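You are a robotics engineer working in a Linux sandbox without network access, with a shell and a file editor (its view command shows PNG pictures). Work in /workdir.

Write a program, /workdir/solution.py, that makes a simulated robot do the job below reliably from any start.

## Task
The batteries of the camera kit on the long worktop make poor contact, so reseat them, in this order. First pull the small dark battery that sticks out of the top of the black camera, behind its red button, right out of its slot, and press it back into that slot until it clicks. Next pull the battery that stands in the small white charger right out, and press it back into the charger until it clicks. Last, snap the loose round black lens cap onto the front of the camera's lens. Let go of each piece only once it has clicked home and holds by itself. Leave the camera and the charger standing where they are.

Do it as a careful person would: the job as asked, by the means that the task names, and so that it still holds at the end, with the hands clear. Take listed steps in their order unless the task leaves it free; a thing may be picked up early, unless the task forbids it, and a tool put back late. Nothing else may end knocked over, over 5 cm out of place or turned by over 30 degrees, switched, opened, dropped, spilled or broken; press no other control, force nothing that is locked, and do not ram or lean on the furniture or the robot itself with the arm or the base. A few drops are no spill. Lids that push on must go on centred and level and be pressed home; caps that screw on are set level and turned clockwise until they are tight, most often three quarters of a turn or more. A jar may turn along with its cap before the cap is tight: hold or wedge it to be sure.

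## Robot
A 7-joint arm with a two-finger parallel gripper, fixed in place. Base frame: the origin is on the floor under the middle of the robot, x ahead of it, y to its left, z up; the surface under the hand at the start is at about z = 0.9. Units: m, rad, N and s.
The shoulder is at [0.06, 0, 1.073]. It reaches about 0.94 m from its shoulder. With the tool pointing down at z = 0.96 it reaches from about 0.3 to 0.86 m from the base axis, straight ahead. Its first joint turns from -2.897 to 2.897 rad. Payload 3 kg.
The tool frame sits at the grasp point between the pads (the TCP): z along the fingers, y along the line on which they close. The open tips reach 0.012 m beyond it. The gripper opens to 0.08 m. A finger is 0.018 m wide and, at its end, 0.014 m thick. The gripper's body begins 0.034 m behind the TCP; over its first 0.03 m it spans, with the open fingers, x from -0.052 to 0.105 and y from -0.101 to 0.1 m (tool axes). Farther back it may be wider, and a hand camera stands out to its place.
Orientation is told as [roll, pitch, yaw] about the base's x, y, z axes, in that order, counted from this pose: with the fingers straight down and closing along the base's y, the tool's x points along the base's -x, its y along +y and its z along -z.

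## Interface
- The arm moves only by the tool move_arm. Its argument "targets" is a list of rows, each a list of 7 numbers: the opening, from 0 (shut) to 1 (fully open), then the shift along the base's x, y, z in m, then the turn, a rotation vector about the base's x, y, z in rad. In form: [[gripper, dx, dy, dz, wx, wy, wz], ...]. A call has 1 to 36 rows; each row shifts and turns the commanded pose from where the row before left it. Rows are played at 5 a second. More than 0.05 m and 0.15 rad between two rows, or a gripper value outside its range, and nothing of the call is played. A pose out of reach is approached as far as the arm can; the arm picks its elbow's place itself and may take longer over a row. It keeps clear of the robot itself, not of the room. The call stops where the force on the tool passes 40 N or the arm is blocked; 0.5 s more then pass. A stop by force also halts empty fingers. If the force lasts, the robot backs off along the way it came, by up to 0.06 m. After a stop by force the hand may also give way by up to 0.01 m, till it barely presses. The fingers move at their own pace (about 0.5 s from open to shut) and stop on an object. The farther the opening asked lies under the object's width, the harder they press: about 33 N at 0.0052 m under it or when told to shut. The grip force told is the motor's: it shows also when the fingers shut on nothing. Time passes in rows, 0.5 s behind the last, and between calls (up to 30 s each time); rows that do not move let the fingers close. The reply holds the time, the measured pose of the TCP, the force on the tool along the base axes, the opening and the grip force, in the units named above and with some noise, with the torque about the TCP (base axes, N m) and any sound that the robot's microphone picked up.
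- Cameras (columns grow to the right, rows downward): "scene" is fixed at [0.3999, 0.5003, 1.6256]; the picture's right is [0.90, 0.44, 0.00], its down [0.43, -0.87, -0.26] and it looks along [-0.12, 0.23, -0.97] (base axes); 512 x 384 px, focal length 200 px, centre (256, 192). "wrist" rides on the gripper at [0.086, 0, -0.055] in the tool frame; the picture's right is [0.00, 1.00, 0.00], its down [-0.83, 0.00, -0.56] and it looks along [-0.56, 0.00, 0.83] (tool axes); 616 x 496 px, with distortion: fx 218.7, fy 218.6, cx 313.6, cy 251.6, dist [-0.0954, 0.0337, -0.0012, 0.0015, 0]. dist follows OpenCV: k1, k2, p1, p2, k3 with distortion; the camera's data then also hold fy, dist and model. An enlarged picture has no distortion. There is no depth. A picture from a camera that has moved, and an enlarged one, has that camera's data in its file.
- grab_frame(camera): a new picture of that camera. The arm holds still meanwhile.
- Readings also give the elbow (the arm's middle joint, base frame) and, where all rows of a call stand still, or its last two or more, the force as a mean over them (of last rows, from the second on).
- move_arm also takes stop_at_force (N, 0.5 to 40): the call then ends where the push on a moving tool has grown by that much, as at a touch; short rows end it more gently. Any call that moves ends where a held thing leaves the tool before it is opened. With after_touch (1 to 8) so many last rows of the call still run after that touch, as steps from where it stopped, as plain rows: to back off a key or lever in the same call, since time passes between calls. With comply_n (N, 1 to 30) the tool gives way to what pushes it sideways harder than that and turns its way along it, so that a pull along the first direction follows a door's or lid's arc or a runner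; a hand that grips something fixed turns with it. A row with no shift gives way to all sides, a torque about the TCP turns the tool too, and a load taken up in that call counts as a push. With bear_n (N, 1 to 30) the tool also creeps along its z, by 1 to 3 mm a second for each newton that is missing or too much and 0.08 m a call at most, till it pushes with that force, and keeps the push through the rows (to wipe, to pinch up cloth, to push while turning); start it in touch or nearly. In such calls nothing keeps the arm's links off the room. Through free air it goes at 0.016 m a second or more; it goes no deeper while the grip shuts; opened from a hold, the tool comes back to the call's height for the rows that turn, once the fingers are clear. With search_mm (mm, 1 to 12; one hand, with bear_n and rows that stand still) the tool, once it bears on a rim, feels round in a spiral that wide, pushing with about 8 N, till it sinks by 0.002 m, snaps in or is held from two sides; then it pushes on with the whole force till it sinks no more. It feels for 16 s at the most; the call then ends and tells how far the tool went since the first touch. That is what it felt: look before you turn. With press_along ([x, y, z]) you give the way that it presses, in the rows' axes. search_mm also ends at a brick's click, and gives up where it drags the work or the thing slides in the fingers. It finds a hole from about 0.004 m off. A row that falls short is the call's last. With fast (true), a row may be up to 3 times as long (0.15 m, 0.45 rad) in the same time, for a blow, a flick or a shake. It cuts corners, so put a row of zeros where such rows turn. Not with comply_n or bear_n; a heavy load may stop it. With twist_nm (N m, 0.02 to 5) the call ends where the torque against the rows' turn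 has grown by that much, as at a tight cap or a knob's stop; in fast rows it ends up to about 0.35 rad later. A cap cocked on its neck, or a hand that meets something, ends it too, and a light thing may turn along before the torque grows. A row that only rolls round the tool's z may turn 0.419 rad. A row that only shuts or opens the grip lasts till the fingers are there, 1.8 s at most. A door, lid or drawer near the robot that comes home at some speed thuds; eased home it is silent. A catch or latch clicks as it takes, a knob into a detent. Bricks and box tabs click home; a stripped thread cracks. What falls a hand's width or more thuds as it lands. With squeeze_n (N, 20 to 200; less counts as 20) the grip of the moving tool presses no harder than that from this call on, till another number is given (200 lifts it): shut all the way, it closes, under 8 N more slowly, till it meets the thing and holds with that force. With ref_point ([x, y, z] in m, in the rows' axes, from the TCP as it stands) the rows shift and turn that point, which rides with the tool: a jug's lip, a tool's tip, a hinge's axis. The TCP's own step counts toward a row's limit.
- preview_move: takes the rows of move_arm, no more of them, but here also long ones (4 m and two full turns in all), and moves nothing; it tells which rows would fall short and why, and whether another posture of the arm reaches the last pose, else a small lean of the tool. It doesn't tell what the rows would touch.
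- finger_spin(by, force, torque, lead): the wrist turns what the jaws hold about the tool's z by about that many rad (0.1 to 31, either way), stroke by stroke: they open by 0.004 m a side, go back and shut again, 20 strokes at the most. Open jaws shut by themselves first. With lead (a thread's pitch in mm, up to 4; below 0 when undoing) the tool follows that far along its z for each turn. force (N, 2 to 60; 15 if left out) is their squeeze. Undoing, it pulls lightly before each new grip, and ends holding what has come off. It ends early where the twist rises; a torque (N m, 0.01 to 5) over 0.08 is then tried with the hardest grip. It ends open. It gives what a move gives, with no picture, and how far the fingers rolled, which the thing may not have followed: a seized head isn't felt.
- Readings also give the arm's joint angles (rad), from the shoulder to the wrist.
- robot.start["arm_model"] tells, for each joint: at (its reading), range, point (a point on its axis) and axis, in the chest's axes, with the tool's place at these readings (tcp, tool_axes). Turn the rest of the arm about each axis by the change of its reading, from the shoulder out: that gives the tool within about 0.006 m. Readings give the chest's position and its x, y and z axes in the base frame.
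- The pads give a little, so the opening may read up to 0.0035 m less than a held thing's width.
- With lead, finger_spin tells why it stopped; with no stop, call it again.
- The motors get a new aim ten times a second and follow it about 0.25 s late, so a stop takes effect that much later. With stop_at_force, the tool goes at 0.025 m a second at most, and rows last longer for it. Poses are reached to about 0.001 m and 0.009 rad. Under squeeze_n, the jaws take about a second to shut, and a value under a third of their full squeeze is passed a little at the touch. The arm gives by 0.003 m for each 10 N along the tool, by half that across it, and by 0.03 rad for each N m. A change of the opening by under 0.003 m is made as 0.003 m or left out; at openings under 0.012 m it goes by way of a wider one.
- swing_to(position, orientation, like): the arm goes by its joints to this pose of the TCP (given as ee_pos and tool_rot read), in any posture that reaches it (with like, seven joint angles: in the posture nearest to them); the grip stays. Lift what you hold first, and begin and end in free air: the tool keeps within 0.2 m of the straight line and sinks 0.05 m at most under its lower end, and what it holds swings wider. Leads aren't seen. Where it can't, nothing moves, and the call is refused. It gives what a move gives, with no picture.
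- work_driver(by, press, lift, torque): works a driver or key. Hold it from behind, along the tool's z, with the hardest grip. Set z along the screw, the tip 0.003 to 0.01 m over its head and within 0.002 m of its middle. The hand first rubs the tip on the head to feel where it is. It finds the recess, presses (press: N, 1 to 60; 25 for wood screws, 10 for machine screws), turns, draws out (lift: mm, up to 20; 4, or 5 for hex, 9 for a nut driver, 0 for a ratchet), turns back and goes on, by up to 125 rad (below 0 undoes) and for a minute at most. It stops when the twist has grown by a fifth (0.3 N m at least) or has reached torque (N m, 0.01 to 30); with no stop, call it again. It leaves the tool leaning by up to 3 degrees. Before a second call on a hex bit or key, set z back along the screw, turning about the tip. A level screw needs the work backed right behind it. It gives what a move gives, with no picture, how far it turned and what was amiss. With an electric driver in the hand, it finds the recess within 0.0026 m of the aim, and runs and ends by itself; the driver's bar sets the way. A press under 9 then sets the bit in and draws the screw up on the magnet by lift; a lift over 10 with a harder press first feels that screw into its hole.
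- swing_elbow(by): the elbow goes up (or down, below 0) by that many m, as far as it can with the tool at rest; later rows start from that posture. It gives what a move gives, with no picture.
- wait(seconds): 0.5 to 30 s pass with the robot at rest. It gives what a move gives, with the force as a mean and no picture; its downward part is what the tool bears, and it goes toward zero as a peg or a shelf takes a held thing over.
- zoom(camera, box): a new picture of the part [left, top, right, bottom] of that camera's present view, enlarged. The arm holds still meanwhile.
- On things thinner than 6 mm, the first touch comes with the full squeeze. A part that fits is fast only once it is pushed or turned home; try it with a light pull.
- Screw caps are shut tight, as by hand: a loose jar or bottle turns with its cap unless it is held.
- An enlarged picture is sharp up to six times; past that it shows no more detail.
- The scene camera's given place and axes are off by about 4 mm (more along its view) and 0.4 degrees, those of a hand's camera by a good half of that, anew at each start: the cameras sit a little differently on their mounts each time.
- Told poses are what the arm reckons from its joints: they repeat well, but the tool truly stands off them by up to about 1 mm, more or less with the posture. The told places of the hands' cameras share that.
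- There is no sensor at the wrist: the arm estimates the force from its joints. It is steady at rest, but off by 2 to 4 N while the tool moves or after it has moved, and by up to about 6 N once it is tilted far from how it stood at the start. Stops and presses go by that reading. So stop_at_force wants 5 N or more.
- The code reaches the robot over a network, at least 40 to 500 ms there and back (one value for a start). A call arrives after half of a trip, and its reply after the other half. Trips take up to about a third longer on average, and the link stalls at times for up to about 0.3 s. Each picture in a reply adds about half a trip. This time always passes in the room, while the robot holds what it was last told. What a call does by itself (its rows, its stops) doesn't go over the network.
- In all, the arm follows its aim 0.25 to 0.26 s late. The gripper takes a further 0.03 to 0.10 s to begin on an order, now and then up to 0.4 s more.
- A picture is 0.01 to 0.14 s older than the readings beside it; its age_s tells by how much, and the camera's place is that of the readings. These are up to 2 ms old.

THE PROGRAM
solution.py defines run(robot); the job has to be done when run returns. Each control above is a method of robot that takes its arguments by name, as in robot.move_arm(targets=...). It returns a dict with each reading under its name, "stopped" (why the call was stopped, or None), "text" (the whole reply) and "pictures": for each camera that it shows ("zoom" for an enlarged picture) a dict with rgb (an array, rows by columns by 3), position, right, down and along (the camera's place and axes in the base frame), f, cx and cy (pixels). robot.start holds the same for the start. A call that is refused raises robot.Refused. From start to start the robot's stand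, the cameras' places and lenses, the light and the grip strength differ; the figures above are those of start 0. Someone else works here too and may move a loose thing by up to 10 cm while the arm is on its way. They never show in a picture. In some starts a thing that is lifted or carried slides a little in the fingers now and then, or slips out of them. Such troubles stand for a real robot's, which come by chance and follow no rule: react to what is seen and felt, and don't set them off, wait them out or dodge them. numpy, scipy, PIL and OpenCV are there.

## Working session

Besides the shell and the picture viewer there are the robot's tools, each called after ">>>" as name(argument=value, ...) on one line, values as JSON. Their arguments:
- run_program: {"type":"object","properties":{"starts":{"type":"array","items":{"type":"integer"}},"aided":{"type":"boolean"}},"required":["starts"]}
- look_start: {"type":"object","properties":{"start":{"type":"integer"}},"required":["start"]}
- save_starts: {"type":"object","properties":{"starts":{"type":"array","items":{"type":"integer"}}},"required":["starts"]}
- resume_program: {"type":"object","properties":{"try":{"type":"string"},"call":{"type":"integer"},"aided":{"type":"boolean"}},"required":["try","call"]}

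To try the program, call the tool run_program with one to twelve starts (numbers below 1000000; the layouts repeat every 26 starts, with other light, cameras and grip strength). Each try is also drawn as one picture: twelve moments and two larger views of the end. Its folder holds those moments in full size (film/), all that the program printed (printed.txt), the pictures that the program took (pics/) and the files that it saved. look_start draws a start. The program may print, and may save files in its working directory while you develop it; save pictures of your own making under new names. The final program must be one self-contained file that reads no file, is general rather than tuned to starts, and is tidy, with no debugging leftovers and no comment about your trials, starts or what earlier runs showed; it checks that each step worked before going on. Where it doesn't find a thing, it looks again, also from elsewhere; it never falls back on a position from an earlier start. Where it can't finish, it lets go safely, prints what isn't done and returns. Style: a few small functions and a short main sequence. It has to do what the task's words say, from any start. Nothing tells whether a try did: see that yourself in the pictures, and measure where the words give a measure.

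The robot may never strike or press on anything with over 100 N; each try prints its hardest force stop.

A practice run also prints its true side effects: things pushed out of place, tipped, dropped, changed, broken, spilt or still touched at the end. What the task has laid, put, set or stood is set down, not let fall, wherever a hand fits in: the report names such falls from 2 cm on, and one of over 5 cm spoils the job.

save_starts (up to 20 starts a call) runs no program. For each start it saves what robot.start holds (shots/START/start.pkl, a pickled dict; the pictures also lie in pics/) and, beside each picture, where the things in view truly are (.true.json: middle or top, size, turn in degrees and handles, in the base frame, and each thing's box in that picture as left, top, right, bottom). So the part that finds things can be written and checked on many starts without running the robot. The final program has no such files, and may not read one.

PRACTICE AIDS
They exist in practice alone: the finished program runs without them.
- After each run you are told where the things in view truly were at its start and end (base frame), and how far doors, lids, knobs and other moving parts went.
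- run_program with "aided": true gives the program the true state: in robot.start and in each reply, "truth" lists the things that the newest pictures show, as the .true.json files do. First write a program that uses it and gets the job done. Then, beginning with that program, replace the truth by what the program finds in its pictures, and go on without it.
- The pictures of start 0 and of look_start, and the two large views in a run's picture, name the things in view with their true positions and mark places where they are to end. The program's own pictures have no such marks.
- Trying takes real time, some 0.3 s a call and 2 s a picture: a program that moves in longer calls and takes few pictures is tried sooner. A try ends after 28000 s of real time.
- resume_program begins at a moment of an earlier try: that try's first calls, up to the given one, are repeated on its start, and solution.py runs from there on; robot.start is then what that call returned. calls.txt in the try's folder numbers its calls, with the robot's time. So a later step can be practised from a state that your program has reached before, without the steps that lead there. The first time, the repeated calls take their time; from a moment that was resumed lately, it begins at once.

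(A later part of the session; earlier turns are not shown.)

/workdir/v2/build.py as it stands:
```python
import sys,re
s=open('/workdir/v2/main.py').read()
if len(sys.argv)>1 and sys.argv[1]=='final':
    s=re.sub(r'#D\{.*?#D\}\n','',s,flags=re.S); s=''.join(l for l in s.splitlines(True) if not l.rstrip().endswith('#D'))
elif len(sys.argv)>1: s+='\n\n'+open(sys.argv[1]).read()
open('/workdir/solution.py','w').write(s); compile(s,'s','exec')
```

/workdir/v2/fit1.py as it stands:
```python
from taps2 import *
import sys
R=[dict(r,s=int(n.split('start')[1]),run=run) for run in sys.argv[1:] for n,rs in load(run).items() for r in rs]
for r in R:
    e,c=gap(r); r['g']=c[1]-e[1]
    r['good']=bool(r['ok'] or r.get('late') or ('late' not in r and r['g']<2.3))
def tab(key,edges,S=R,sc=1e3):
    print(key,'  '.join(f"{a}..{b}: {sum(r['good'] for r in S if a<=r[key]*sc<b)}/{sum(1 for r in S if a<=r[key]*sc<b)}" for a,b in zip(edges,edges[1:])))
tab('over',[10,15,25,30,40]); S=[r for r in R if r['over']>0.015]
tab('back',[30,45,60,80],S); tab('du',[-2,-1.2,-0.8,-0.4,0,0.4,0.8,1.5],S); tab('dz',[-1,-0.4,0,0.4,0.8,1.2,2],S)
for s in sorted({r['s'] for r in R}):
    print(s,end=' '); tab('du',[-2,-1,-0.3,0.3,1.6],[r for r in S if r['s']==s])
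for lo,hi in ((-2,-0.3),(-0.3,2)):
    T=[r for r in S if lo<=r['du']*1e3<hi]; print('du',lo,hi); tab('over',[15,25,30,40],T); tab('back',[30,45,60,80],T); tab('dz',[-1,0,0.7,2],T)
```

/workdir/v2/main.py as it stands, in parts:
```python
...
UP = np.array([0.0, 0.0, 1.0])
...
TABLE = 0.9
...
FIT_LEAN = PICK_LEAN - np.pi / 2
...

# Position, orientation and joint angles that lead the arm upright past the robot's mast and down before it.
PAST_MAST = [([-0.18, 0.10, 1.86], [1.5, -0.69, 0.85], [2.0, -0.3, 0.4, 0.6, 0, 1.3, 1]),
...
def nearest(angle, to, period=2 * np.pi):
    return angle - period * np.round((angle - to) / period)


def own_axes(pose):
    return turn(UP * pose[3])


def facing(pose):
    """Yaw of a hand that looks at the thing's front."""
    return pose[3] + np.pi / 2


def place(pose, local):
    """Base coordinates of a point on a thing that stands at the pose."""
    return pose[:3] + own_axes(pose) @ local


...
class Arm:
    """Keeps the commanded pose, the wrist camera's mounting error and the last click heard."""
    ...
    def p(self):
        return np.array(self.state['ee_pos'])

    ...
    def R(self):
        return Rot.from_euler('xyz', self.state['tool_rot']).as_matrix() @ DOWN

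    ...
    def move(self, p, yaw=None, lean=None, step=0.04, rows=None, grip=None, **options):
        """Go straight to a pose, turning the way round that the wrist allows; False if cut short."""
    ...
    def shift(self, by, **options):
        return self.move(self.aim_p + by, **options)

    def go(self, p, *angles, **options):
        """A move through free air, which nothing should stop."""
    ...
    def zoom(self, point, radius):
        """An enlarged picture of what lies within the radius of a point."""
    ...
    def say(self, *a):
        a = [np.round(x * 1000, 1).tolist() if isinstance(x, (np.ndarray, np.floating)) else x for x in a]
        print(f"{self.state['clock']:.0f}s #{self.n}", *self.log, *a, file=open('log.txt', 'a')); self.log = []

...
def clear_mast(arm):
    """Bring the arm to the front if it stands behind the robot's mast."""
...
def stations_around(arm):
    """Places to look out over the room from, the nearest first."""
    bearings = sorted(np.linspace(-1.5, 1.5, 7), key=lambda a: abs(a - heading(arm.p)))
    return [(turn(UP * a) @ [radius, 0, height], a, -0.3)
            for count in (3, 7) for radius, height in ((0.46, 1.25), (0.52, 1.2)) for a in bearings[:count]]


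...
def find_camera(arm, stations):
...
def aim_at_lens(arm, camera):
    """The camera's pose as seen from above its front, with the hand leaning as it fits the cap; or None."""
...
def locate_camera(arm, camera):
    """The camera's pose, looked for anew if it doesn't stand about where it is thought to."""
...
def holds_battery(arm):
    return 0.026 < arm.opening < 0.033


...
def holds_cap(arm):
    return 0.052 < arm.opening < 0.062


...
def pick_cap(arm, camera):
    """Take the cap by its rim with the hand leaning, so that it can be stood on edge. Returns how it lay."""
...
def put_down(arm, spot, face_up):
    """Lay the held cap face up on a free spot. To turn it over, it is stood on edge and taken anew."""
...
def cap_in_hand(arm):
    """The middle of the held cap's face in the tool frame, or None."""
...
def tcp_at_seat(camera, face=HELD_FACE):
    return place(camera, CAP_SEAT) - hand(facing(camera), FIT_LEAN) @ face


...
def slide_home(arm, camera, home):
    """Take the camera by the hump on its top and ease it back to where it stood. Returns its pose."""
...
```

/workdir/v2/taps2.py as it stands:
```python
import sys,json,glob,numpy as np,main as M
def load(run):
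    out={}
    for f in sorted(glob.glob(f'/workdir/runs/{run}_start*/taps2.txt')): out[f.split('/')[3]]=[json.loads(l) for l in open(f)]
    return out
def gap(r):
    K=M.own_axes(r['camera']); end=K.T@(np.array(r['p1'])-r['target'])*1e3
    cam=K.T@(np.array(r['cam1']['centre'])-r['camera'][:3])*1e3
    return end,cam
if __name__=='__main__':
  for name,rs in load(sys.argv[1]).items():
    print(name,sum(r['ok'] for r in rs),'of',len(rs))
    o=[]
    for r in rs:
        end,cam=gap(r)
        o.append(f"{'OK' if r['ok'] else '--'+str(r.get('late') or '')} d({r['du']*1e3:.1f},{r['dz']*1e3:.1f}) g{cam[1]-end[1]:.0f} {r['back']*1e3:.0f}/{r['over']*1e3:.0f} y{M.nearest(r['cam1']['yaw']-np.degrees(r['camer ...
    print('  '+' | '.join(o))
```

>>> run_program(starts=[0,1,2])

```text
start 0: the program ran to its end; ended at 123 s after 85 calls; force stops 0; side effects: none; picture: runs/068_start0/film.png
truly, at the start (base frame, m): camera middle [0.36, 0.626, 0.948], turned 0.0 degrees; battery charger middle [0.15, 0.676, 0.921], turned 0.0 degrees; lens focus ring middle [0.362, 0.582, 0.937], turned to 0.0 degrees (shut 0.0, open 90.0); shutter button middle [0.308, 0.599, 0.973], slid to -0.0 (shut 0.0, open 0.002); camera power button middle [0.308, 0.622, 0.973], slid to -0.0 (shut 0.0, open 0.002); camera battery middle [0.311, 0.649, 0.962], turned 0.0 degrees; mode dial middle [0.404, 0.637, 0.978], turned to 0.0 degrees (shut 0.0, open 200.0); spare battery middle [0.15, 0.682, 0.947], turned 0.0 degrees
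truly, at the end (base frame, m): camera middle [0.36, 0.627, 0.948], turned 0.0 degrees; battery charger middle [0.15, 0.676, 0.921], turned 0.0 degrees; lens focus ring middle [0.363, 0.583, 0.937], turned to 4.9 degrees (shut 0.0, open 90.0); shutter button middle [0.308, 0.6, 0.973], slid to -0.0 (shut 0.0, open 0.002); lens cap middle [0.363, 0.561, 0.937], turned 0.0 degrees; camera power button middle [0.308, 0.623, 0.973], slid to -0.0 (shut 0.0, open 0.002); mode dial middle [0.404, 0.638, 0.978], turned to 0.0 degrees (shut 0.0, open 200.0); camera battery middle [0.311, 0.65, 0.962], turned 0.0 degrees; spare battery middle [0.15, 0.682, 0.947], turned 0.0 degrees; teaspoon middle [0.63, 0.56, 0.907], turned 10.0 degrees; battery charger cord middle [0.169, 0.85, 0.935]; jar of chickpeas middle [0.264, 0.899, 1.342], turned 17.0 degrees
truly, parts that move: lens focus ring turns from 0 (shut) to 90 (open) degrees: 0 at the start, 0 to 5 on the way, 4.9 at the end; shutter button slides from 0 (shut) to 2 (open) mm: -0 at the start, -0 to -0 on the way, -0 at the end; camera power button slides from 0 (shut) to 2 (open) mm: -0 at the start, -0 to -0 on the way, -0 at the end; mode dial turns from 0 (shut) to 200 (open) degrees: 0 at the start, 0 to 0 on the way, 0 at the end; top drawer slides from 0 (shut) to 475 (open) mm: 0 at the start, 0 to 0 on the way, 0 at the end; kettle lid turns from 0 (shut) to 82 (open) degrees: -0 at the start, -0 to -0 on the way, -0 at the end; kettle switch turns from 0 (shut) to 14 (open) degrees: 0 at the start, 0 to 0 on the way, 0 at the end

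start 1: the program ran to its end; ended at 287 s after 180 calls; force stops 0; side effects: none; picture: runs/068_start1/film.png
truly, at the start (base frame, m): camera middle [0.676, -0.36, 0.948], turned -90.0 degrees; battery charger middle [0.726, -0.15, 0.921], turned -90.0 degrees; lens focus ring middle [0.632, -0.362, 0.937], turned to 0.0 degrees (shut 0.0, open 90.0); lens cap middle [0.5, -0.55, 0.905], turned -90.0 degrees; mode dial middle [0.687, -0.404, 0.978], turned to 0.0 degrees (shut 0.0, open 200.0); camera battery middle [0.699, -0.311, 0.962], turned -90.0 degrees
truly, at the end (base frame, m): camera middle [0.704, -0.356, 0.948], turned -82.0 degrees; battery charger middle [0.726, -0.15, 0.921], turned -90.0 degrees; lens focus ring middle [0.661, -0.364, 0.937], turned to 2.3 degrees (shut 0.0, open 90.0); mode dial middle [0.721, -0.398, 0.978], turned to 0.0 degrees (shut 0.0, open 200.0); lens cap middle [0.641, -0.384, 0.929], turned 99.0 degrees; shutter button middle [0.67, -0.308, 0.973], slid to -0.0 (shut 0.0, open 0.002); camera power button middle [0.693, -0.305, 0.973], slid to -0.0 (shut 0.0, open 0.002); camera battery middle [0.721, -0.304, 0.962], turned -82.0 degrees; teaspoon middle [0.61, -0.63, 0.907], turned -80.0 degrees; spare battery middle [0.732, -0.15, 0.947], turned -90.0 degrees; top drawer middle [0.528, -0.418, 0.769], slid to 0.0 (shut 0.0, open 0.475); kettle lid middle [0.799, -0.805, 1.115], turned to -0.0 degrees (shut 0.0, open 82.0); kettle base plug middle [1.001, -0.57, 1.07], turned -90.0 degrees; kettle middle [0.8, -0.777, 1.014], turned 90.0 degrees; kettle base cord middle [0.948, -0.632, 0.93]
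truly, parts that move: lens focus ring turns from 0 (shut) to 90 (open) degrees: 0 at the start, 0 to 2.3 on the way, 2.3 at the end; mode dial turns from 0 (shut) to 200 (open) degrees: 0 at the start, 0 to 0 on the way, 0 at the end; shutter button slides from 0 (shut) to 2 (open) mm: -0 at the start, -0 to -0 on the way, -0 at the end; top drawer slides from 0 (shut) to 475 (open) mm: 0 at the start, 0 to 0 on the way, 0 at the end; camera power button slides from 0 (shut) to 2 (open) mm: -0 at the start, -0 to -0 on the way, -0 at the end; kettle lid turns from 0 (shut) to 82 (open) degrees: -0 at the start, -0 to -0 on the way, -0 at the end; second drawer slides from 0 (shut) to 475 (open) mm: 0 at the start, 0 to 0 on the way, 0 at the end; kettle switch turns from 0 (shut) to 14 (open) degrees: 0 at the start, 0 to 0 on the way, 0 at the end
failed the lens cap was not found

start 2: the program ran to its end; ended at 172 s after 110 calls; force stops 0; side effects: none; picture: runs/068_start2/film.png
truly, at the start (base frame, m): camera middle [0.31, 0.726, 0.948], turned 0.0 degrees; battery charger middle [0.1, 0.776, 0.921], turned 0.0 degrees; lens focus ring middle [0.312, 0.682, 0.937], turned to 0.0 degrees (shut 0.0, open 90.0); shutter button middle [0.258, 0.699, 0.973], slid to -0.0 (shut 0.0, open 0.002)
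truly, at the end (base frame, m): camera middle [0.31, 0.726, 0.948], turned 0.0 degrees; battery charger middle [0.1, 0.776, 0.921], turned 0.0 degrees; lens focus ring middle [0.312, 0.682, 0.937], turned to 1.4 degrees (shut 0.0, open 90.0); shutter button middle [0.258, 0.699, 0.973], slid to -0.0 (shut 0.0, open 0.002); lens cap middle [0.313, 0.66, 0.937], turned -180.0 degrees; camera power button middle [0.258, 0.722, 0.973], slid to -0.0 (shut 0.0, open 0.002); mode dial middle [0.354, 0.737, 0.978], turned to 0.0 degrees (shut 0.0, open 200.0); camera battery middle [0.261, 0.749, 0.962], turned 0.0 degrees; spare battery middle [0.1, 0.782, 0.947], turned 0.0 degrees; top drawer middle [0.368, 0.578, 0.769], slid to 0.0 (shut 0.0, open 0.475); teaspoon middle [0.58, 0.66, 0.907], turned 10.0 degrees; battery charger cord middle [0.119, 0.95, 0.935]; jar of chickpeas middle [0.214, 0.999, 1.342], turned 17.0 degrees
truly, parts that move: lens focus ring turns from 0 (shut) to 90 (open) degrees: 0 at the start, 0 to 1.4 on the way, 1.4 at the end; shutter button slides from 0 (shut) to 2 (open) mm: -0 at the start, -0 to -0 on the way, -0 at the end; mode dial turns from 0 (shut) to 200 (open) degrees: 0 at the start, 0 to 0 on the way, 0 at the end; top drawer slides from 0 (shut) to 475 (open) mm: 0 at the start, 0 to 0 on the way, 0 at the end; camera power button slides from 0 (shut) to 2 (open) mm: -0 at the start, -0 to -0 on the way, -0 at the end; kettle lid turns from 0 (shut) to 82 (open) degrees: -0 at the start, -0 to -0 on the way, -0 at the end; second drawer slides from 0 (shut) to 475 (open) mm: 0 at the start, 0 to 0 on the way, 0 at the end; kettle switch turns from 0 (shut) to 14 (open) degrees: 0 at the start, 0 to 0 on the way, 0 at the end
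```

```bash
cd /workdir/v2; for f in ../runs/068_start*/log.txt; do echo $f; tail -n +3 $f | grep -v -E " lens [23] |examine lens cap.*True" | cut -c1-150; done
```

```text
../runs/068_start0/log.txt
16s #5 mode flip
30s #8 capgrip [550.3, 449.7, 900.0] True 130.0 0.0572
49s #8 [come_down:stopped in row 7: the held thing left the tool; the commanded pose is ] regrip 0.0
78s #11 capgrip [489.0, 521.6, 900.0] True -70.0 0.0575
88s #12 inhand [1.2, -0.6, 0.7]
89s #12 tap False [0.3, 19.3, -0.5] [0.4, -0.2, -3.1]
100s #14 inhand [1.3, -0.7, 1.0]
101s #14 [tap_on:snap] tap True [0.9, 19.3, -0.2] [1.6, -1.4, -1.0]
104s #15 on [1.4, -0.3, 0.0] True
106s #16 off [-3.0, 46.6] 4.0
114s #16 hump 0.0394
122s #17 off [0.1, 0.8] 0.2
122s #17 DONE
../runs/068_start1/log.txt
18s #5 mode flip
34s #8 capgrip [498.9, -549.6, 900.0] True 130.0 0.0574
52s #8 regrip 0.0578
80s #11 capgrip [501.6, -545.7, 900.0] False 130.0 0.0576
98s #11 regrip 0.0575
112s #12 off [0.1, -0.1] -0.0
125s #14 capgrip [502.7, -545.4, 900.0] True 130.0 0.0575
157s #17 capgrip [541.6, -422.5, 900.0] True 195.0 0.0575
170s #18 inhand [2.2, 0.7, 2.0]
171s #18 tap False [-0.1, 19.3, -0.3] [0.6, -1.9, 1.2]
182s #20 inhand [1.7, 0.1, 1.7]
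184s #20 tap False [0.0, 19.1, -1.1] [0.8, -2.5, 0.7]
197s #22 inhand [1.7, 0.6, 1.3]
198s #22 tap False [0.6, 19.1, -1.1] [-0.7, -1.6, -0.4]
223s #23 off [79.7, 13.2] 5.4
232s #23 hump 0.039
242s #24 off [0.1, 0.4] 0.2
255s #26 capgrip [499.4, -546.2, 900.0] True 130.0 0.0575
264s #27 inhand [-0.7, 0.4, -2.6]
266s #27 tap False [0.1, 19.1, 0.4] [-0.9, -1.6, 1.3]
284s #33 examine lens cap [660.2, -385.1, 909.0] False
../runs/068_start2/log.txt
18s #5 mode flip
33s #8 capgrip [499.9, 550.2, 900.0] True 130.0 0.0573
52s #8 regrip 0.0573
80s #11 capgrip [496.9, 551.3, 900.0] False 130.0 0.0573
98s #11 regrip 0.0577
112s #12 off [-0.4, 0.2] 0.0
126s #14 capgrip [498.2, 549.0, 900.0] True 130.0 0.0573
135s #15 inhand [0.5, 0.1, -0.0]
136s #15 tap False [-1.2, 19.6, -0.7] [-0.3, -1.8, -2.1]
147s #17 inhand [-1.6, -0.5, -4.7]
148s #17 [tap_on:snap] tap True [0.4, 18.8, 0.2] [1.4, -3.6, -1.9]
151s #18 on [-2.8, 0.1, -0.0] True
154s #19 off [-2.9, 46.6] -0.3
163s #19 hump 0.0398
172s #20 off [0.1, 0.4] 0.2
172s #20 DONE
```

```bash
cd /workdir/v2; cat > t8.py <<'E'
def run(robot):
    try: run2(robot)
    except Failed as e: print('failed',e)
def run2(robot):
    import json
    arm=Arm(robot); clear_mast(arm)
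    camera=find_camera(arm, stations_around(arm))
    rng=np.random.default_rng(int(abs(robot.start['ee_pos'][0])*1e4)+SEED)
    arm.go(place(camera, [0, -0.12, 0.2]))
    camera=home=locate_camera(arm,camera)
    def true():
        t=arm.truth['camera']; return np.r_[t['centre'][:2],TABLE,np.radians(t['yaw'])]
    def peek():
        keep=arm.keep; arm.keep=lambda p:None; arm.zoom(place(camera,0.04*UP),0.1); arm.keep=keep
    rest,up=pick_cap(arm,camera); picks=0; done=0
    for trial in range(2*N):
        if done>=N: break
        if not holds_cap(arm):
            camera=locate_camera(arm,camera); _,up=pick_cap(arm,camera); picks+=1
            if not holds_cap(arm): continue
        seen=aim_at_lens(arm,camera) if up else camera; n0=arm.n
        if seen is None: print('lost'); return
        if not holds_cap(arm): continue
        if not up or np.linalg.norm((seen-home)[:2])>0.05 or abs(nearest(seen[3]-home[3],0))>0.2:
            put_down(arm,rest,up); camera=slide_home(arm,seen,home); continue
        camera=seen; K=own_axes(camera); ahead=K[:,1]; arm.latched=False
        par=PAR(rng); du,dz,back,over=par[:4]
        for off in ([du,-back-0.04,0.03],[du,-back-0.025,dz],[du,-back,dz]): arm.go(tcp_at_seat(camera)+K@off,facing(camera),FIT_LEAN,step=0.025)
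        face=cap_in_hand(arm) if holds_cap(arm) else None
        if face is None: print('noface'); continue
        target=tcp_at_seat(camera,face)+K@[du,0,dz]
        stroke=target-(0.75*arm.p+0.25*arm.aim_p); done+=1
        rec=dict(n=n0,picks=picks,camera=camera.tolist(),face=face.tolist(),du=du,dz=dz,back=back,over=over,p0=arm.p.tolist(),aim0=arm.aim_p.tolist(),R0=arm.R.tolist(),stroke=stroke.tolist(),target=target.tolist(),f0=arm.state['force'],t0=arm.state['clock'],q0=arm.state['joint angles'],cam0=arm.truth['camera'],cap0=arm.truth.get('lens cap'))
        arm.shift(stroke*(1+over/np.linalg.norm(stroke)),yaw=facing(camera),lean=FIT_LEAN,rows=1,fast=True)
        rec.update(ok=arm.latched,p1=arm.p.tolist(),R1=arm.R.tolist(),f1=arm.state['force'],q=arm.state['joint angles'],t1=arm.state['clock'],text=[l for l in arm.state['text'].splitlines() if l.startswith('heard')],stopped=arm.state['stopped'])
        peek(); rec['cam1']=arm.truth['camera']; rec['cap1']=arm.truth.get('lens cap')
        rec['late']=None
        if not arm.latched:
            for name,d,y in [('up',[0,1,1.5],0),('down',[0,1,-3],0),('yaw+',[0,1,1.5],0.04),('yaw-',[0,1,0],-0.04)]:
                arm.move(arm.aim_p+K@np.array(d)/1000,facing(camera)+y,rows=1)
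                if arm.latched: rec['late']=name; break
        if not arm.latched:
            arm.go(arm.aim_p-0.03*ahead,step=0.015)
            if arm.latched: rec['late']='retreat'
        if arm.latched:
            arm.shift(0.001*UP); arm.move(tcp_at_seat(home,face)+0.001*UP,yaw=facing(home),rows=10); rec['drag']=arm.latched
            ahead=own_axes(home)[:,1]
            for k in range(6):
                if arm.latched: arm.shift([-0.01*UP-0.06*ahead,-0.014*UP-0.06*ahead,-0.012*UP-0.08*ahead][k%3],yaw=facing(home),rows=1,fast=True)
                if arm.latched: arm.move(tcp_at_seat(home,face),yaw=facing(home),rows=12)
        print(json.dumps(rec),file=open('taps2.txt','a'))
        if arm.latched: print('stuck'); return
        peek(); camera=true()
N=16
SEED=3
PAR=lambda r:(r.uniform(-.002,.002),r.uniform(-.0012,.0012),0.06,0.02)
E
python build.py t8.py
```

```text
(no output)
```

>>> run_program(starts=[0,1,2,3,4,6,7,8], aided=true)

```text
start 0: the program ran to its end; ended at 269 s after 246 calls; force stops 0; side effects: none; picture: runs/069_start0/film.png
truly, at the start (base frame, m): camera middle [0.36, 0.626, 0.948], turned 0.0 degrees; battery charger middle [0.15, 0.676, 0.921], turned 0.0 degrees; lens focus ring middle [0.362, 0.582, 0.937], turned to 0.0 degrees (shut 0.0, open 90.0); shutter button middle [0.308, 0.599, 0.973], slid to -0.0 (shut 0.0, open 0.002); camera power button middle [0.308, 0.622, 0.973], slid to -0.0 (shut 0.0, open 0.002); camera battery middle [0.311, 0.649, 0.962], turned 0.0 degrees; mode dial middle [0.404, 0.637, 0.978], turned to 0.0 degrees (shut 0.0, open 200.0); spare battery middle [0.15, 0.682, 0.947], turned 0.0 degrees
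truly, at the end (base frame, m): camera middle [0.359, 0.626, 0.948], turned 0.0 degrees; battery charger middle [0.15, 0.676, 0.921], turned 0.0 degrees; lens focus ring middle [0.361, 0.582, 0.937], turned to 4.6 degrees (shut 0.0, open 90.0); shutter button middle [0.307, 0.599, 0.973], slid to -0.0 (shut 0.0, open 0.002); mode dial middle [0.403, 0.637, 0.978], turned to 0.0 degrees (shut 0.0, open 200.0); camera battery middle [0.31, 0.65, 0.962], turned 0.0 degrees; lens cap middle [0.55, 0.449, 0.905], turned -42.0 degrees; spare battery middle [0.15, 0.682, 0.947], turned 0.0 degrees; teaspoon middle [0.63, 0.56, 0.907], turned 10.0 degrees; battery charger cord middle [0.169, 0.85, 0.935]
truly, parts that move: lens focus ring turns from 0 (shut) to 90 (open) degrees: 0 at the start, 0 to 4.7 on the way, 4.6 at the end; shutter button slides from 0 (shut) to 2 (open) mm: -0 at the start, -0 to -0 on the way, -0 at the end; camera power button slides from 0 (shut) to 2 (open) mm: -0 at the start, -0 to -0 on the way, -0 at the end; mode dial turns from 0 (shut) to 200 (open) degrees: 0 at the start, 0 to 0 on the way, 0 at the end; top drawer slides from 0 (shut) to 475 (open) mm: 0 at the start, 0 to 0 on the way, 0 at the end; kettle lid turns from 0 (shut) to 82 (open) degrees: -0 at the start, -0 to -0 on the way, -0 at the end; kettle switch turns from 0 (shut) to 14 (open) degrees: 0 at the start, 0 to 0 on the way, 0 at the end
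noface
noface
noface
noface
noface
noface
noface
noface
noface
noface
noface
noface
noface
noface
noface
noface
noface
noface
noface
noface
noface
noface
noface
noface
noface
noface
noface
noface
noface

start 1: the program ran to its end; ended at 325 s after 274 calls; force stops 0; side effects: none; picture: runs/069_start1/film.png
truly, at the start (base frame, m): camera middle [0.676, -0.36, 0.948], turned -90.0 degrees; battery charger middle [0.726, -0.15, 0.921], turned -90.0 degrees; lens focus ring middle [0.632, -0.362, 0.937], turned to 0.0 degrees (shut 0.0, open 90.0); lens cap middle [0.5, -0.55, 0.905], turned -90.0 degrees; mode dial middle [0.687, -0.404, 0.978], turned to 0.0 degrees (shut 0.0, open 200.0); camera battery middle [0.699, -0.311, 0.962], turned -90.0 degrees
truly, at the end (base frame, m): camera middle [0.675, -0.36, 0.948], turned -90.0 degrees; battery charger middle [0.726, -0.15, 0.921], turned -90.0 degrees; lens focus ring middle [0.631, -0.362, 0.937], turned to 3.2 degrees (shut 0.0, open 90.0); shutter button middle [0.648, -0.308, 0.973], slid to -0.0 (shut 0.0, open 0.002); mode dial middle [0.686, -0.404, 0.978], turned to 0.0 degrees (shut 0.0, open 200.0); camera battery middle [0.699, -0.311, 0.962], turned -90.0 degrees; top drawer middle [0.528, -0.418, 0.769], slid to 0.0 (shut 0.0, open 0.475); lens cap middle [0.498, -0.553, 0.905], turned 69.0 degrees; spare battery middle [0.732, -0.15, 0.947], turned -90.0 degrees; teaspoon middle [0.61, -0.63, 0.907], turned -80.0 degrees; second drawer middle [0.528, -0.418, 0.628], slid to 0.0 (shut 0.0, open 0.475); battery charger cord middle [0.9, -0.169, 0.935]
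truly, parts that move: lens focus ring turns from 0 (shut) to 90 (open) degrees: 0 at the start, 0 to 3.2 on the way, 3.2 at the end; mode dial turns from 0 (shut) to 200 (open) degrees: 0 at the start, 0 to 0 on the way, 0 at the end; shutter button slides from 0 (shut) to 2 (open) mm: -0 at the start, -0 to -0 on the way, -0 at the end; top drawer slides from 0 (shut) to 475 (open) mm: 0 at the start, 0 to 0 on the way, 0 at the end; camera power button slides from 0 (shut) to 2 (open) mm: -0 at the start, -0 to -0 on the way, -0 at the end; kettle lid turns from 0 (shut) to 82 (open) degrees: -0 at the start, -0 to -0 on the way, -0 at the end; second drawer slides from 0 (shut) to 475 (open) mm: 0 at the start, 0 to 0 on the way, 0 at the end; kettle switch turns from 0 (shut) to 14 (open) degrees: 0 at the start, 0 to 0 on the way, 0 at the end
noface
noface
noface
noface
noface
noface
noface
noface
noface
noface
noface
noface
noface
noface
noface
noface
noface
noface
noface
noface
noface
noface
noface
noface
noface
noface

start 2: the program ran to its end; ended at 90 s after 68 calls; force stops 0; side effects: none; picture: runs/069_start2/film.png
truly, at the start (base frame, m): camera middle [0.31, 0.726, 0.948], turned 0.0 degrees; battery charger middle [0.1, 0.776, 0.921], turned 0.0 degrees; lens focus ring middle [0.312, 0.682, 0.937], turned to 0.0 degrees (shut 0.0, open 90.0); shutter button middle [0.258, 0.699, 0.973], slid to -0.0 (shut 0.0, open 0.002)
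truly, at the end (base frame, m): camera middle [0.307, 0.722, 0.948], turned 1.0 degrees; battery charger middle [0.1, 0.776, 0.921], turned 0.0 degrees; lens focus ring middle [0.31, 0.678, 0.937], turned to 7.6 degrees (shut 0.0, open 90.0); mode dial middle [0.351, 0.734, 0.978], turned to 0.0 degrees (shut 0.0, open 200.0); shutter button middle [0.256, 0.695, 0.973], slid to -0.0 (shut 0.0, open 0.002); camera power button middle [0.255, 0.718, 0.973], slid to -0.0 (shut 0.0, open 0.002); camera battery middle [0.258, 0.745, 0.962], turned 1.0 degrees; teaspoon middle [0.58, 0.66, 0.907], turned 10.0 degrees; lens cap middle [0.324, 0.839, 0.904], turned 84.0 degrees; top drawer middle [0.368, 0.578, 0.769], slid to 0.0 (shut 0.0, open 0.475); spare battery middle [0.1, 0.782, 0.947], turned 0.0 degrees; kettle lid middle [0.755, 0.849, 1.115], turned to -0.0 degrees (shut 0.0, open 82.0); kettle middle [0.727, 0.85, 1.014], turned 180.0 degrees; kettle base plug middle [0.52, 1.051, 1.07], turned 0.0 degrees
truly, parts that move: lens focus ring turns from 0 (shut) to 90 (open) degrees: 0 at the start, 0 to 7.6 on the way, 7.6 at the end; shutter button slides from 0 (shut) to 2 (open) mm: -0 at the start, -0 to -0 on the way, -0 at the end; mode dial turns from 0 (shut) to 200 (open) degrees: 0 at the start, 0 to 0 on the way, 0 at the end; top drawer slides from 0 (shut) to 475 (open) mm: 0 at the start, 0 to 0 on the way, 0 at the end; camera power button slides from 0 (shut) to 2 (open) mm: -0 at the start, -0 to -0 on the way, -0 at the end; kettle lid turns from 0 (shut) to 82 (open) degrees: -0 at the start, -0 to -0 on the way, -0 at the end; second drawer slides from 0 (shut) to 475 (open) mm: 0 at the start, 0 to 0 on the way, 0 at the end; kettle switch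 turns from 0 (shut) to 14 (open) degrees: 0 at the start, 0 to 0 on the way, 0 at the end
failed the lens cap was not found

start 3: the program ran to its end; ended at 126 s after 97 calls; force stops 0; side effects: camera/cap is still touched; picture: runs/069_start3/film.png
truly, at the start (base frame, m): camera middle [0.31, 0.676, 0.948], turned 0.0 degrees; battery charger middle [0.1, 0.726, 0.921], turned 0.0 degrees; lens focus ring middle [0.312, 0.632, 0.937], turned to 0.0 degrees (shut 0.0, open 90.0); shutter button middle [0.258, 0.649, 0.973], slid to -0.0 (shut 0.0, open 0.002); camera power button middle [0.258, 0.672, 0.973], slid to -0.0 (shut 0.0, open 0.002); mode dial middle [0.354, 0.687, 0.978], turned to 0.0 degrees (shut 0.0, open 200.0); camera battery middle [0.261, 0.699, 0.962], turned 0.0 degrees; lens cap middle [0.5, 0.5, 0.905], turned 0.0 degrees
truly, at the end (base frame, m): camera middle [0.313, 0.717, 0.948], turned -3.0 degrees; battery charger middle [0.1, 0.726, 0.921], turned 0.0 degrees; lens cap middle [0.311, 0.612, 0.939], turned 64.0 degrees; shutter button middle [0.26, 0.692, 0.973], slid to -0.0 (shut 0.0, open 0.002); mode dial middle [0.358, 0.726, 0.978], turned to 0.0 degrees (shut 0.0, open 200.0); camera battery middle [0.266, 0.743, 0.962], turned -3.0 degrees; top drawer middle [0.368, 0.528, 0.769], slid to 0.0 (shut 0.0, open 0.475); spare battery middle [0.1, 0.732, 0.947], turned 0.0 degrees; teaspoon middle [0.58, 0.61, 0.907], turned 10.0 degrees; second drawer middle [0.368, 0.528, 0.628], slid to 0.0 (shut 0.0, open 0.475); battery charger cord middle [0.119, 0.9, 0.935]; kettle base cord middle [0.582, 0.948, 0.93]; battery charger plug middle [0.13, 1.001, 1.07], turned 0.0 degrees
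truly, parts that move: lens focus ring turns from 0 (shut) to 90 (open) degrees: 0 at the start, 0 to 7 on the way, 6.7 at the end; shutter button slides from 0 (shut) to 2 (open) mm: -0 at the start, -0 to -0 on the way, -0 at the end; camera power button slides from 0 (shut) to 2 (open) mm: -0 at the start, -0 to -0 on the way, -0 at the end; mode dial turns from 0 (shut) to 200 (open) degrees: 0 at the start, 0 to 0 on the way, 0 at the end; top drawer slides from 0 (shut) to 475 (open) mm: 0 at the start, 0 to 0 on the way, 0 at the end; kettle lid turns from 0 (shut) to 82 (open) degrees: -0 at the start, -0 to -0 on the way, -0 at the end; second drawer slides from 0 (shut) to 475 (open) mm: 0 at the start, 0 to 0 on the way, 0 at the end; kettle switch turns from 0 (shut) to 14 (open) degrees: 0 at the start, 0 to 0 on the way, 0 at the end
stuck

start 4: the program ran to its end; ended at 266 s after 263 calls; force stops 0; side effects: none; picture: runs/069_start4/film.png
truly, at the start (base frame, m): camera middle [0.36, 0.626, 0.948], turned 0.0 degrees; battery charger middle [0.15, 0.676, 0.921], turned 0.0 degrees; lens focus ring middle [0.362, 0.582, 0.937], turned to 0.0 degrees (shut 0.0, open 90.0); tea towel middle [-0.152, 0.69, 0.903], its own corners [[-0.266, 0.523, 0.901], [-0.261, 0.525, 0.903], [-0.262, 0.532, 0.904], [-0.262, 0.536, 0.906]], 27% lying open; kitchen roll middle [-0.098, 0.893, 1.181], turned 0.0 degrees; spare battery middle [0.15, 0.682, 0.947], turned 0.0 degrees; side plate middle [-0.39, 0.65, 0.91], turned 0.0 degrees; jar of kidney beans middle [-0.072, 0.899, 1.342], turned -7.0 degrees
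truly, at the end (base frame, m): camera middle [0.36, 0.626, 0.948], turned 0.0 degrees; battery charger middle [0.15, 0.676, 0.921], turned 0.0 degrees; lens focus ring middle [0.362, 0.582, 0.937], turned to 5.6 degrees (shut 0.0, open 90.0); shutter button middle [0.308, 0.599, 0.973], slid to -0.0 (shut 0.0, open 0.002); mode dial middle [0.404, 0.637, 0.978], turned to 0.0 degrees (shut 0.0, open 200.0); camera battery middle [0.311, 0.649, 0.962], turned 0.0 degrees; lens cap middle [0.55, 0.45, 0.905], turned -40.0 degrees; spare battery middle [0.15, 0.682, 0.947], turned 0.0 degrees; teaspoon middle [0.63, 0.56, 0.907], turned 10.0 degrees; battery charger cord middle [0.169, 0.85, 0.935]
truly, parts that move: lens focus ring turns from 0 (shut) to 90 (open) degrees: 0 at the start, 0 to 6.2 on the way, 5.6 at the end; shutter button slides from 0 (shut) to 2 (open) mm: -0 at the start, -0 to -0 on the way, -0 at the end; mode dial turns from 0 (shut) to 200 (open) degrees: 0 at the start, 0 to 0 on the way, 0 at the end; camera power button slides from 0 (shut) to 2 (open) mm: -0 at the start, -0 to -0 on the way, -0 at the end; kettle lid turns from 0 (shut) to 82 (open) degrees: -0 at the start, -0 to -0 on the way, -0 at the end; kettle switch turns from 0 (shut) to 14 (open) degrees: 0 at the start, 0 to 0 on the way, 0 at the end
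noface
noface
noface
noface
noface
noface
noface
noface
noface
noface
noface
noface
noface
noface
noface
noface
noface
noface
noface
noface
noface
noface
noface
noface
noface
noface
noface

start 6: the program ran to its end; ended at 306 s after 249 calls; force stops 0; side effects: none; picture: runs/069_start6/film.png
truly, at the start (base frame, m): camera middle [0.31, 0.726, 0.948], turned 0.0 degrees; battery charger middle [0.1, 0.776, 0.921], turned 0.0 degrees; lens focus ring middle [0.312, 0.682, 0.937], turned to 0.0 degrees (shut 0.0, open 90.0)
truly, at the end (base frame, m): camera middle [0.31, 0.727, 0.948], turned 0.0 degrees; battery charger middle [0.1, 0.776, 0.921], turned 0.0 degrees; lens focus ring middle [0.313, 0.683, 0.937], turned to 10.1 degrees (shut 0.0, open 90.0); shutter button middle [0.258, 0.7, 0.973], slid to -0.0 (shut 0.0, open 0.002); mode dial middle [0.354, 0.738, 0.978], turned to 0.0 degrees (shut 0.0, open 200.0); camera battery middle [0.261, 0.75, 0.962], turned 0.0 degrees; top drawer middle [0.368, 0.578, 0.769], slid to 0.0 (shut 0.0, open 0.475); lens cap middle [0.499, 0.548, 0.905], turned -34.0 degrees; spare battery middle [0.1, 0.782, 0.947], turned 0.0 degrees; teaspoon middle [0.58, 0.66, 0.907], turned 10.0 degrees; second drawer middle [0.368, 0.578, 0.628], slid to 0.0 (shut 0.0, open 0.475); battery charger cord middle [0.119, 0.95, 0.935]
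truly, parts that move: lens focus ring turns from 0 (shut) to 90 (open) degrees: 0 at the start, 0 to 10.1 on the way, 10.1 at the end; shutter button slides from 0 (shut) to 2 (open) mm: -0 at the start, -0 to -0 on the way, -0 at the end; mode dial turns from 0 (shut) to 200 (open) degrees: 0 at the start, 0 to 0 on the way, 0 at the end; top drawer slides from 0 (shut) to 475 (open) mm: 0 at the start, 0 to 0 on the way, 0 at the end; camera power button slides from 0 (shut) to 2 (open) mm: -0 at the start, -0 to -0 on the way, -0 at the end; kettle lid turns from 0 (shut) to 82 (open) degrees: -0 at the start, -0 to -0 on the way, -0 at the end; second drawer slides from 0 (shut) to 475 (open) mm: 0 at the start, 0 to 0 on the way, 0 at the end; kettle switch turns from 0 (shut) to 14 (open) degrees: 0 at the start, 0 to 0 on the way, 0 at the end
noface
noface
noface
noface
noface
noface
noface
noface
noface
noface
noface
noface
noface
noface
noface
noface
noface
noface
noface
noface
noface
noface
noface
noface
noface
noface
noface
noface
noface

start 7: the program ran to its end; ended at 312 s after 249 calls; force stops 0; side effects: none; picture: runs/069_start7/film.png
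truly, at the start (base frame, m): camera middle [0.31, 0.676, 0.948], turned 0.0 degrees; battery charger middle [0.1, 0.726, 0.921], turned 0.0 degrees; lens focus ring middle [0.312, 0.632, 0.937], turned to 0.0 degrees (shut 0.0, open 90.0); spare battery middle [0.1, 0.732, 0.947], turned 0.0 degrees; shutter button middle [0.258, 0.649, 0.973], slid to -0.0 (shut 0.0, open 0.002); camera battery middle [0.261, 0.699, 0.962], turned 0.0 degrees; tea towel middle [-0.202, 0.74, 0.903], its own corners [[-0.316, 0.573, 0.901], [-0.311, 0.575, 0.903], [-0.312, 0.582, 0.904], [-0.312, 0.586, 0.906]], 27% lying open
truly, at the end (base frame, m): camera middle [0.31, 0.677, 0.948], turned 0.0 degrees; battery charger middle [0.1, 0.726, 0.921], turned 0.0 degrees; lens focus ring middle [0.312, 0.633, 0.937], turned to 11.3 degrees (shut 0.0, open 90.0); shutter button middle [0.258, 0.65, 0.973], slid to -0.0 (shut 0.0, open 0.002); mode dial middle [0.354, 0.688, 0.978], turned to 0.0 degrees (shut 0.0, open 200.0); camera battery middle [0.261, 0.701, 0.962], turned 0.0 degrees; top drawer middle [0.368, 0.528, 0.769], slid to 0.0 (shut 0.0, open 0.475); lens cap middle [0.499, 0.5, 0.905], turned -39.0 degrees; spare battery middle [0.1, 0.732, 0.947], turned 0.0 degrees; teaspoon middle [0.58, 0.61, 0.907], turned 10.0 degrees; second drawer middle [0.368, 0.528, 0.628], slid to 0.0 (shut 0.0, open 0.475); battery charger cord middle [0.119, 0.9, 0.935]
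truly, parts that move: lens focus ring turns from 0 (shut) to 90 (open) degrees: 0 at the start, 0 to 11.3 on the way, 11.3 at the end; shutter button slides from 0 (shut) to 2 (open) mm: -0 at the start, -0 to -0 on the way, -0 at the end; mode dial turns from 0 (shut) to 200 (open) degrees: 0 at the start, 0 to 0 on the way, 0 at the end; top drawer slides from 0 (shut) to 475 (open) mm: 0 at the start, 0 to 0 on the way, 0 at the end; camera power button slides from 0 (shut) to 2 (open) mm: -0 at the start, -0 to -0 on the way, -0 at the end; kettle lid turns from 0 (shut) to 82 (open) degrees: -0 at the start, -0 to -0 on the way, -0 at the end; second drawer slides from 0 (shut) to 475 (open) mm: 0 at the start, 0 to 0 on the way, 0 at the end; kettle switch turns from 0 (shut) to 14 (open) degrees: 0 at the start, 0 to 0 on the way, 0 at the end
noface
noface
noface
noface
noface
noface
noface
noface
noface
noface
noface
noface
noface
noface
noface
noface
noface
noface
noface
noface
noface
noface
noface
noface
noface
noface
noface
noface
noface

start 8: the program ran to its end; ended at 511 s after 355 calls; force stops 0; side effects: none; picture: runs/069_start8/film.png
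truly, at the start (base frame, m): camera middle [0.36, 0.626, 0.948], turned 0.0 degrees; battery charger middle [0.15, 0.676, 0.921], turned 0.0 degrees; lens focus ring middle [0.362, 0.582, 0.937], turned to 0.0 degrees (shut 0.0, open 90.0); shutter button middle [0.308, 0.599, 0.973], slid to -0.0 (shut 0.0, open 0.002); camera battery middle [0.311, 0.649, 0.962], turned 0.0 degrees; spare battery middle [0.15, 0.682, 0.947], turned 0.0 degrees; mode dial middle [0.404, 0.637, 0.978], turned to 0.0 degrees (shut 0.0, open 200.0); jar of chickpeas middle [0.264, 0.899, 1.342], turned 17.0 degrees; lid middle [0.264, 0.899, 1.427], turned 17.0 degrees
truly, at the end (base frame, m): camera middle [0.36, 0.626, 0.948], turned 0.0 degrees; battery charger middle [0.15, 0.676, 0.921], turned 0.0 degrees; lens focus ring middle [0.363, 0.582, 0.937], turned to 8.9 degrees (shut 0.0, open 90.0); shutter button middle [0.309, 0.599, 0.973], slid to -0.0 (shut 0.0, open 0.002); mode dial middle [0.404, 0.637, 0.978], turned to 0.0 degrees (shut 0.0, open 200.0); camera battery middle [0.311, 0.649, 0.962], turned 0.0 degrees; top drawer middle [0.418, 0.478, 0.769], slid to 0.0 (shut 0.0, open 0.475); lens cap middle [0.554, 0.448, 0.905], turned 118.0 degrees; spare battery middle [0.15, 0.682, 0.947], turned 0.0 degrees; teaspoon middle [0.63, 0.56, 0.907], turned 10.0 degrees; battery charger cord middle [0.169, 0.85, 0.935]
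truly, parts that move: lens focus ring turns from 0 (shut) to 90 (open) degrees: 0 at the start, 0 to 9 on the way, 8.9 at the end; shutter button slides from 0 (shut) to 2 (open) mm: -0 at the start, -0 to -0 on the way, -0 at the end; mode dial turns from 0 (shut) to 200 (open) degrees: 0 at the start, 0 to 0 on the way, 0 at the end; top drawer slides from 0 (shut) to 475 (open) mm: 0 at the start, 0 to 0 on the way, 0 at the end; camera power button slides from 0 (shut) to 2 (open) mm: -0 at the start, -0 to -0 on the way, -0 at the end; kettle lid turns from 0 (shut) to 82 (open) degrees: -0 at the start, -0 to -0 on the way, -0 at the end; kettle switch turns from 0 (shut) to 14 (open) degrees: 0 at the start, 0 to 0 on the way, 0 at the end
noface
noface
noface
noface
noface
noface
noface
noface
noface
noface
noface
noface
noface
noface
noface
noface
noface
noface
noface
```

```bash
cd /workdir/v2; python fit1.py 069; cat ../runs/069_start*/printed.txt
```

```text
over 10..15: 0/0  15..25: 18/31  25..30: 0/0  30..40: 0/0
back 30..45: 0/0  45..60: 0/0  60..80: 18/31
du -2..-1.2: 3/6  -1.2..-0.8: 2/5  -0.8..-0.4: 3/3  -0.4..0: 3/4  0..0.4: 3/4  0.4..0.8: 0/0  0.8..1.5: 2/6
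dz -1..-0.4: 3/9  -0.4..0: 1/1  0..0.4: 7/9  0.4..0.8: 0/2  0.8..1.2: 6/6  1.2..2: 0/0
0 du -2..-1: 0/0  -1..-0.3: 0/1  -0.3..0.3: 1/1  0.3..1.6: 0/0
1 du -2..-1: 1/2  -1..-0.3: 1/1  -0.3..0.3: 1/1  0.3..1.6: 0/0
2 du -2..-1: 0/0  -1..-0.3: 0/0  -0.3..0.3: 1/2  0.3..1.6: 0/0
3 du -2..-1: 0/0  -1..-0.3: 1/1  -0.3..0.3: 1/1  0.3..1.6: 1/2
4 du -2..-1: 0/1  -1..-0.3: 0/0  -0.3..0.3: 1/1  0.3..1.6: 0/2
6 du -2..-1: 0/1  -1..-0.3: 0/0  -0.3..0.3: 0/0  0.3..1.6: 0/1
7 du -2..-1: 0/2  -1..-0.3: 0/0  -0.3..0.3: 0/0  0.3..1.6: 0/0
8 du -2..-1: 3/3  -1..-0.3: 2/2  -0.3..0.3: 1/1  0.3..1.6: 1/2
du -2 -0.3
over 15..25: 8/14  25..30: 0/0  30..40: 0/0
back 30..45: 0/0  45..60: 0/0  60..80: 8/14
dz -1..0: 2/4  0..0.7: 3/5  0.7..2: 2/2
du -0.3 2
over 15..25: 10/17  25..30: 0/0  30..40: 0/0
back 30..45: 0/0  45..60: 0/0  60..80: 10/17
dz -1..0: 2/6  0..0.7: 4/6  0.7..2: 4/4
noface
noface
noface
noface
noface
noface
noface
noface
noface
noface
noface
noface
noface
noface
noface
noface
noface
noface
noface
noface
noface
noface
noface
noface
noface
noface
noface
noface
noface
noface
noface
noface
noface
noface
noface
noface
noface
noface
noface
noface
noface
noface
noface
noface
noface
noface
noface
noface
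noface
noface
noface
noface
noface
noface
noface
failed the lens cap was not found
stuck
noface
noface
noface
noface
noface
noface
noface
noface
noface
noface
noface
noface
noface
noface
noface
noface
noface
noface
noface
noface
noface
noface
noface
noface
noface
noface
noface
noface
noface
noface
noface
noface
noface
noface
noface
noface
noface
noface
noface
noface
noface
noface
noface
noface
noface
noface
noface
noface
noface
noface
noface
noface
noface
noface
noface
noface
noface
noface
noface
noface
noface
noface
noface
noface
noface
noface
noface
noface
noface
noface
noface
noface
noface
noface
noface
noface
noface
noface
noface
noface
noface
noface
noface
noface
noface
noface
noface
noface
noface
noface
noface
noface
noface
noface
noface
noface
noface
noface
noface
noface
noface
noface
noface
noface
```

```bash
cd /workdir/v2; python - <<'E'
s=open('main.py').read()
s=s.replace("    return 0.052 < arm.opening < 0.062","    return arm.grip == 0 and 0.052 < arm.opening < 0.062")
s=s.replace("    return 0.026 < arm.opening < 0.033","    return arm.grip == 0 and 0.026 < arm.opening < 0.033")
open('main.py','w').write(s)
s=open('t8.py').read()
s=s.replace("print('noface'); continue","arm.say('noface'); continue")
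s=s[:s.index('N=16')]+"N=20\nSEED=4\nPAR=lambda r:(r.uniform(-.002,.002),r.uniform(-.0008,.0022),0.06,0.02)\n"
open('t8.py','w').write(s)
E
python build.py t8.py; python - <<'E'
import re
s=open('/workdir/v2/fit1.py').read()
s=s[:s.index("tab('over'")]+'''
DU=[-2.5,-1.2,-0.4,0.4,1.2,2.5]; DZ=[-1.5,-0.4,0.3,1,1.6,2.5]
tab('du',DU); tab('dz',DZ)
for a,b in zip(DZ,DZ[1:]): print('dz',a,b,end=' '); tab('du',DU,[r for r in R if a<=r['dz']*1e3<b])
for s in sorted({r['s'] for r in R}):
    T=[r for r in R if r['s']==s]; G=[r for r in T if r['good']]; B=[r for r in T if not r['good']]
    m=lambda S:np.round(1e3*np.mean([[r['du'],r['dz']] for r in S],0),1) if S else None
    print(s,len(G),'/',len(T),'good',m(G),'bad',m(B))
'''
open('/workdir/v2/fit2.py','w').write(s)
E
```

```text
(no output)
```

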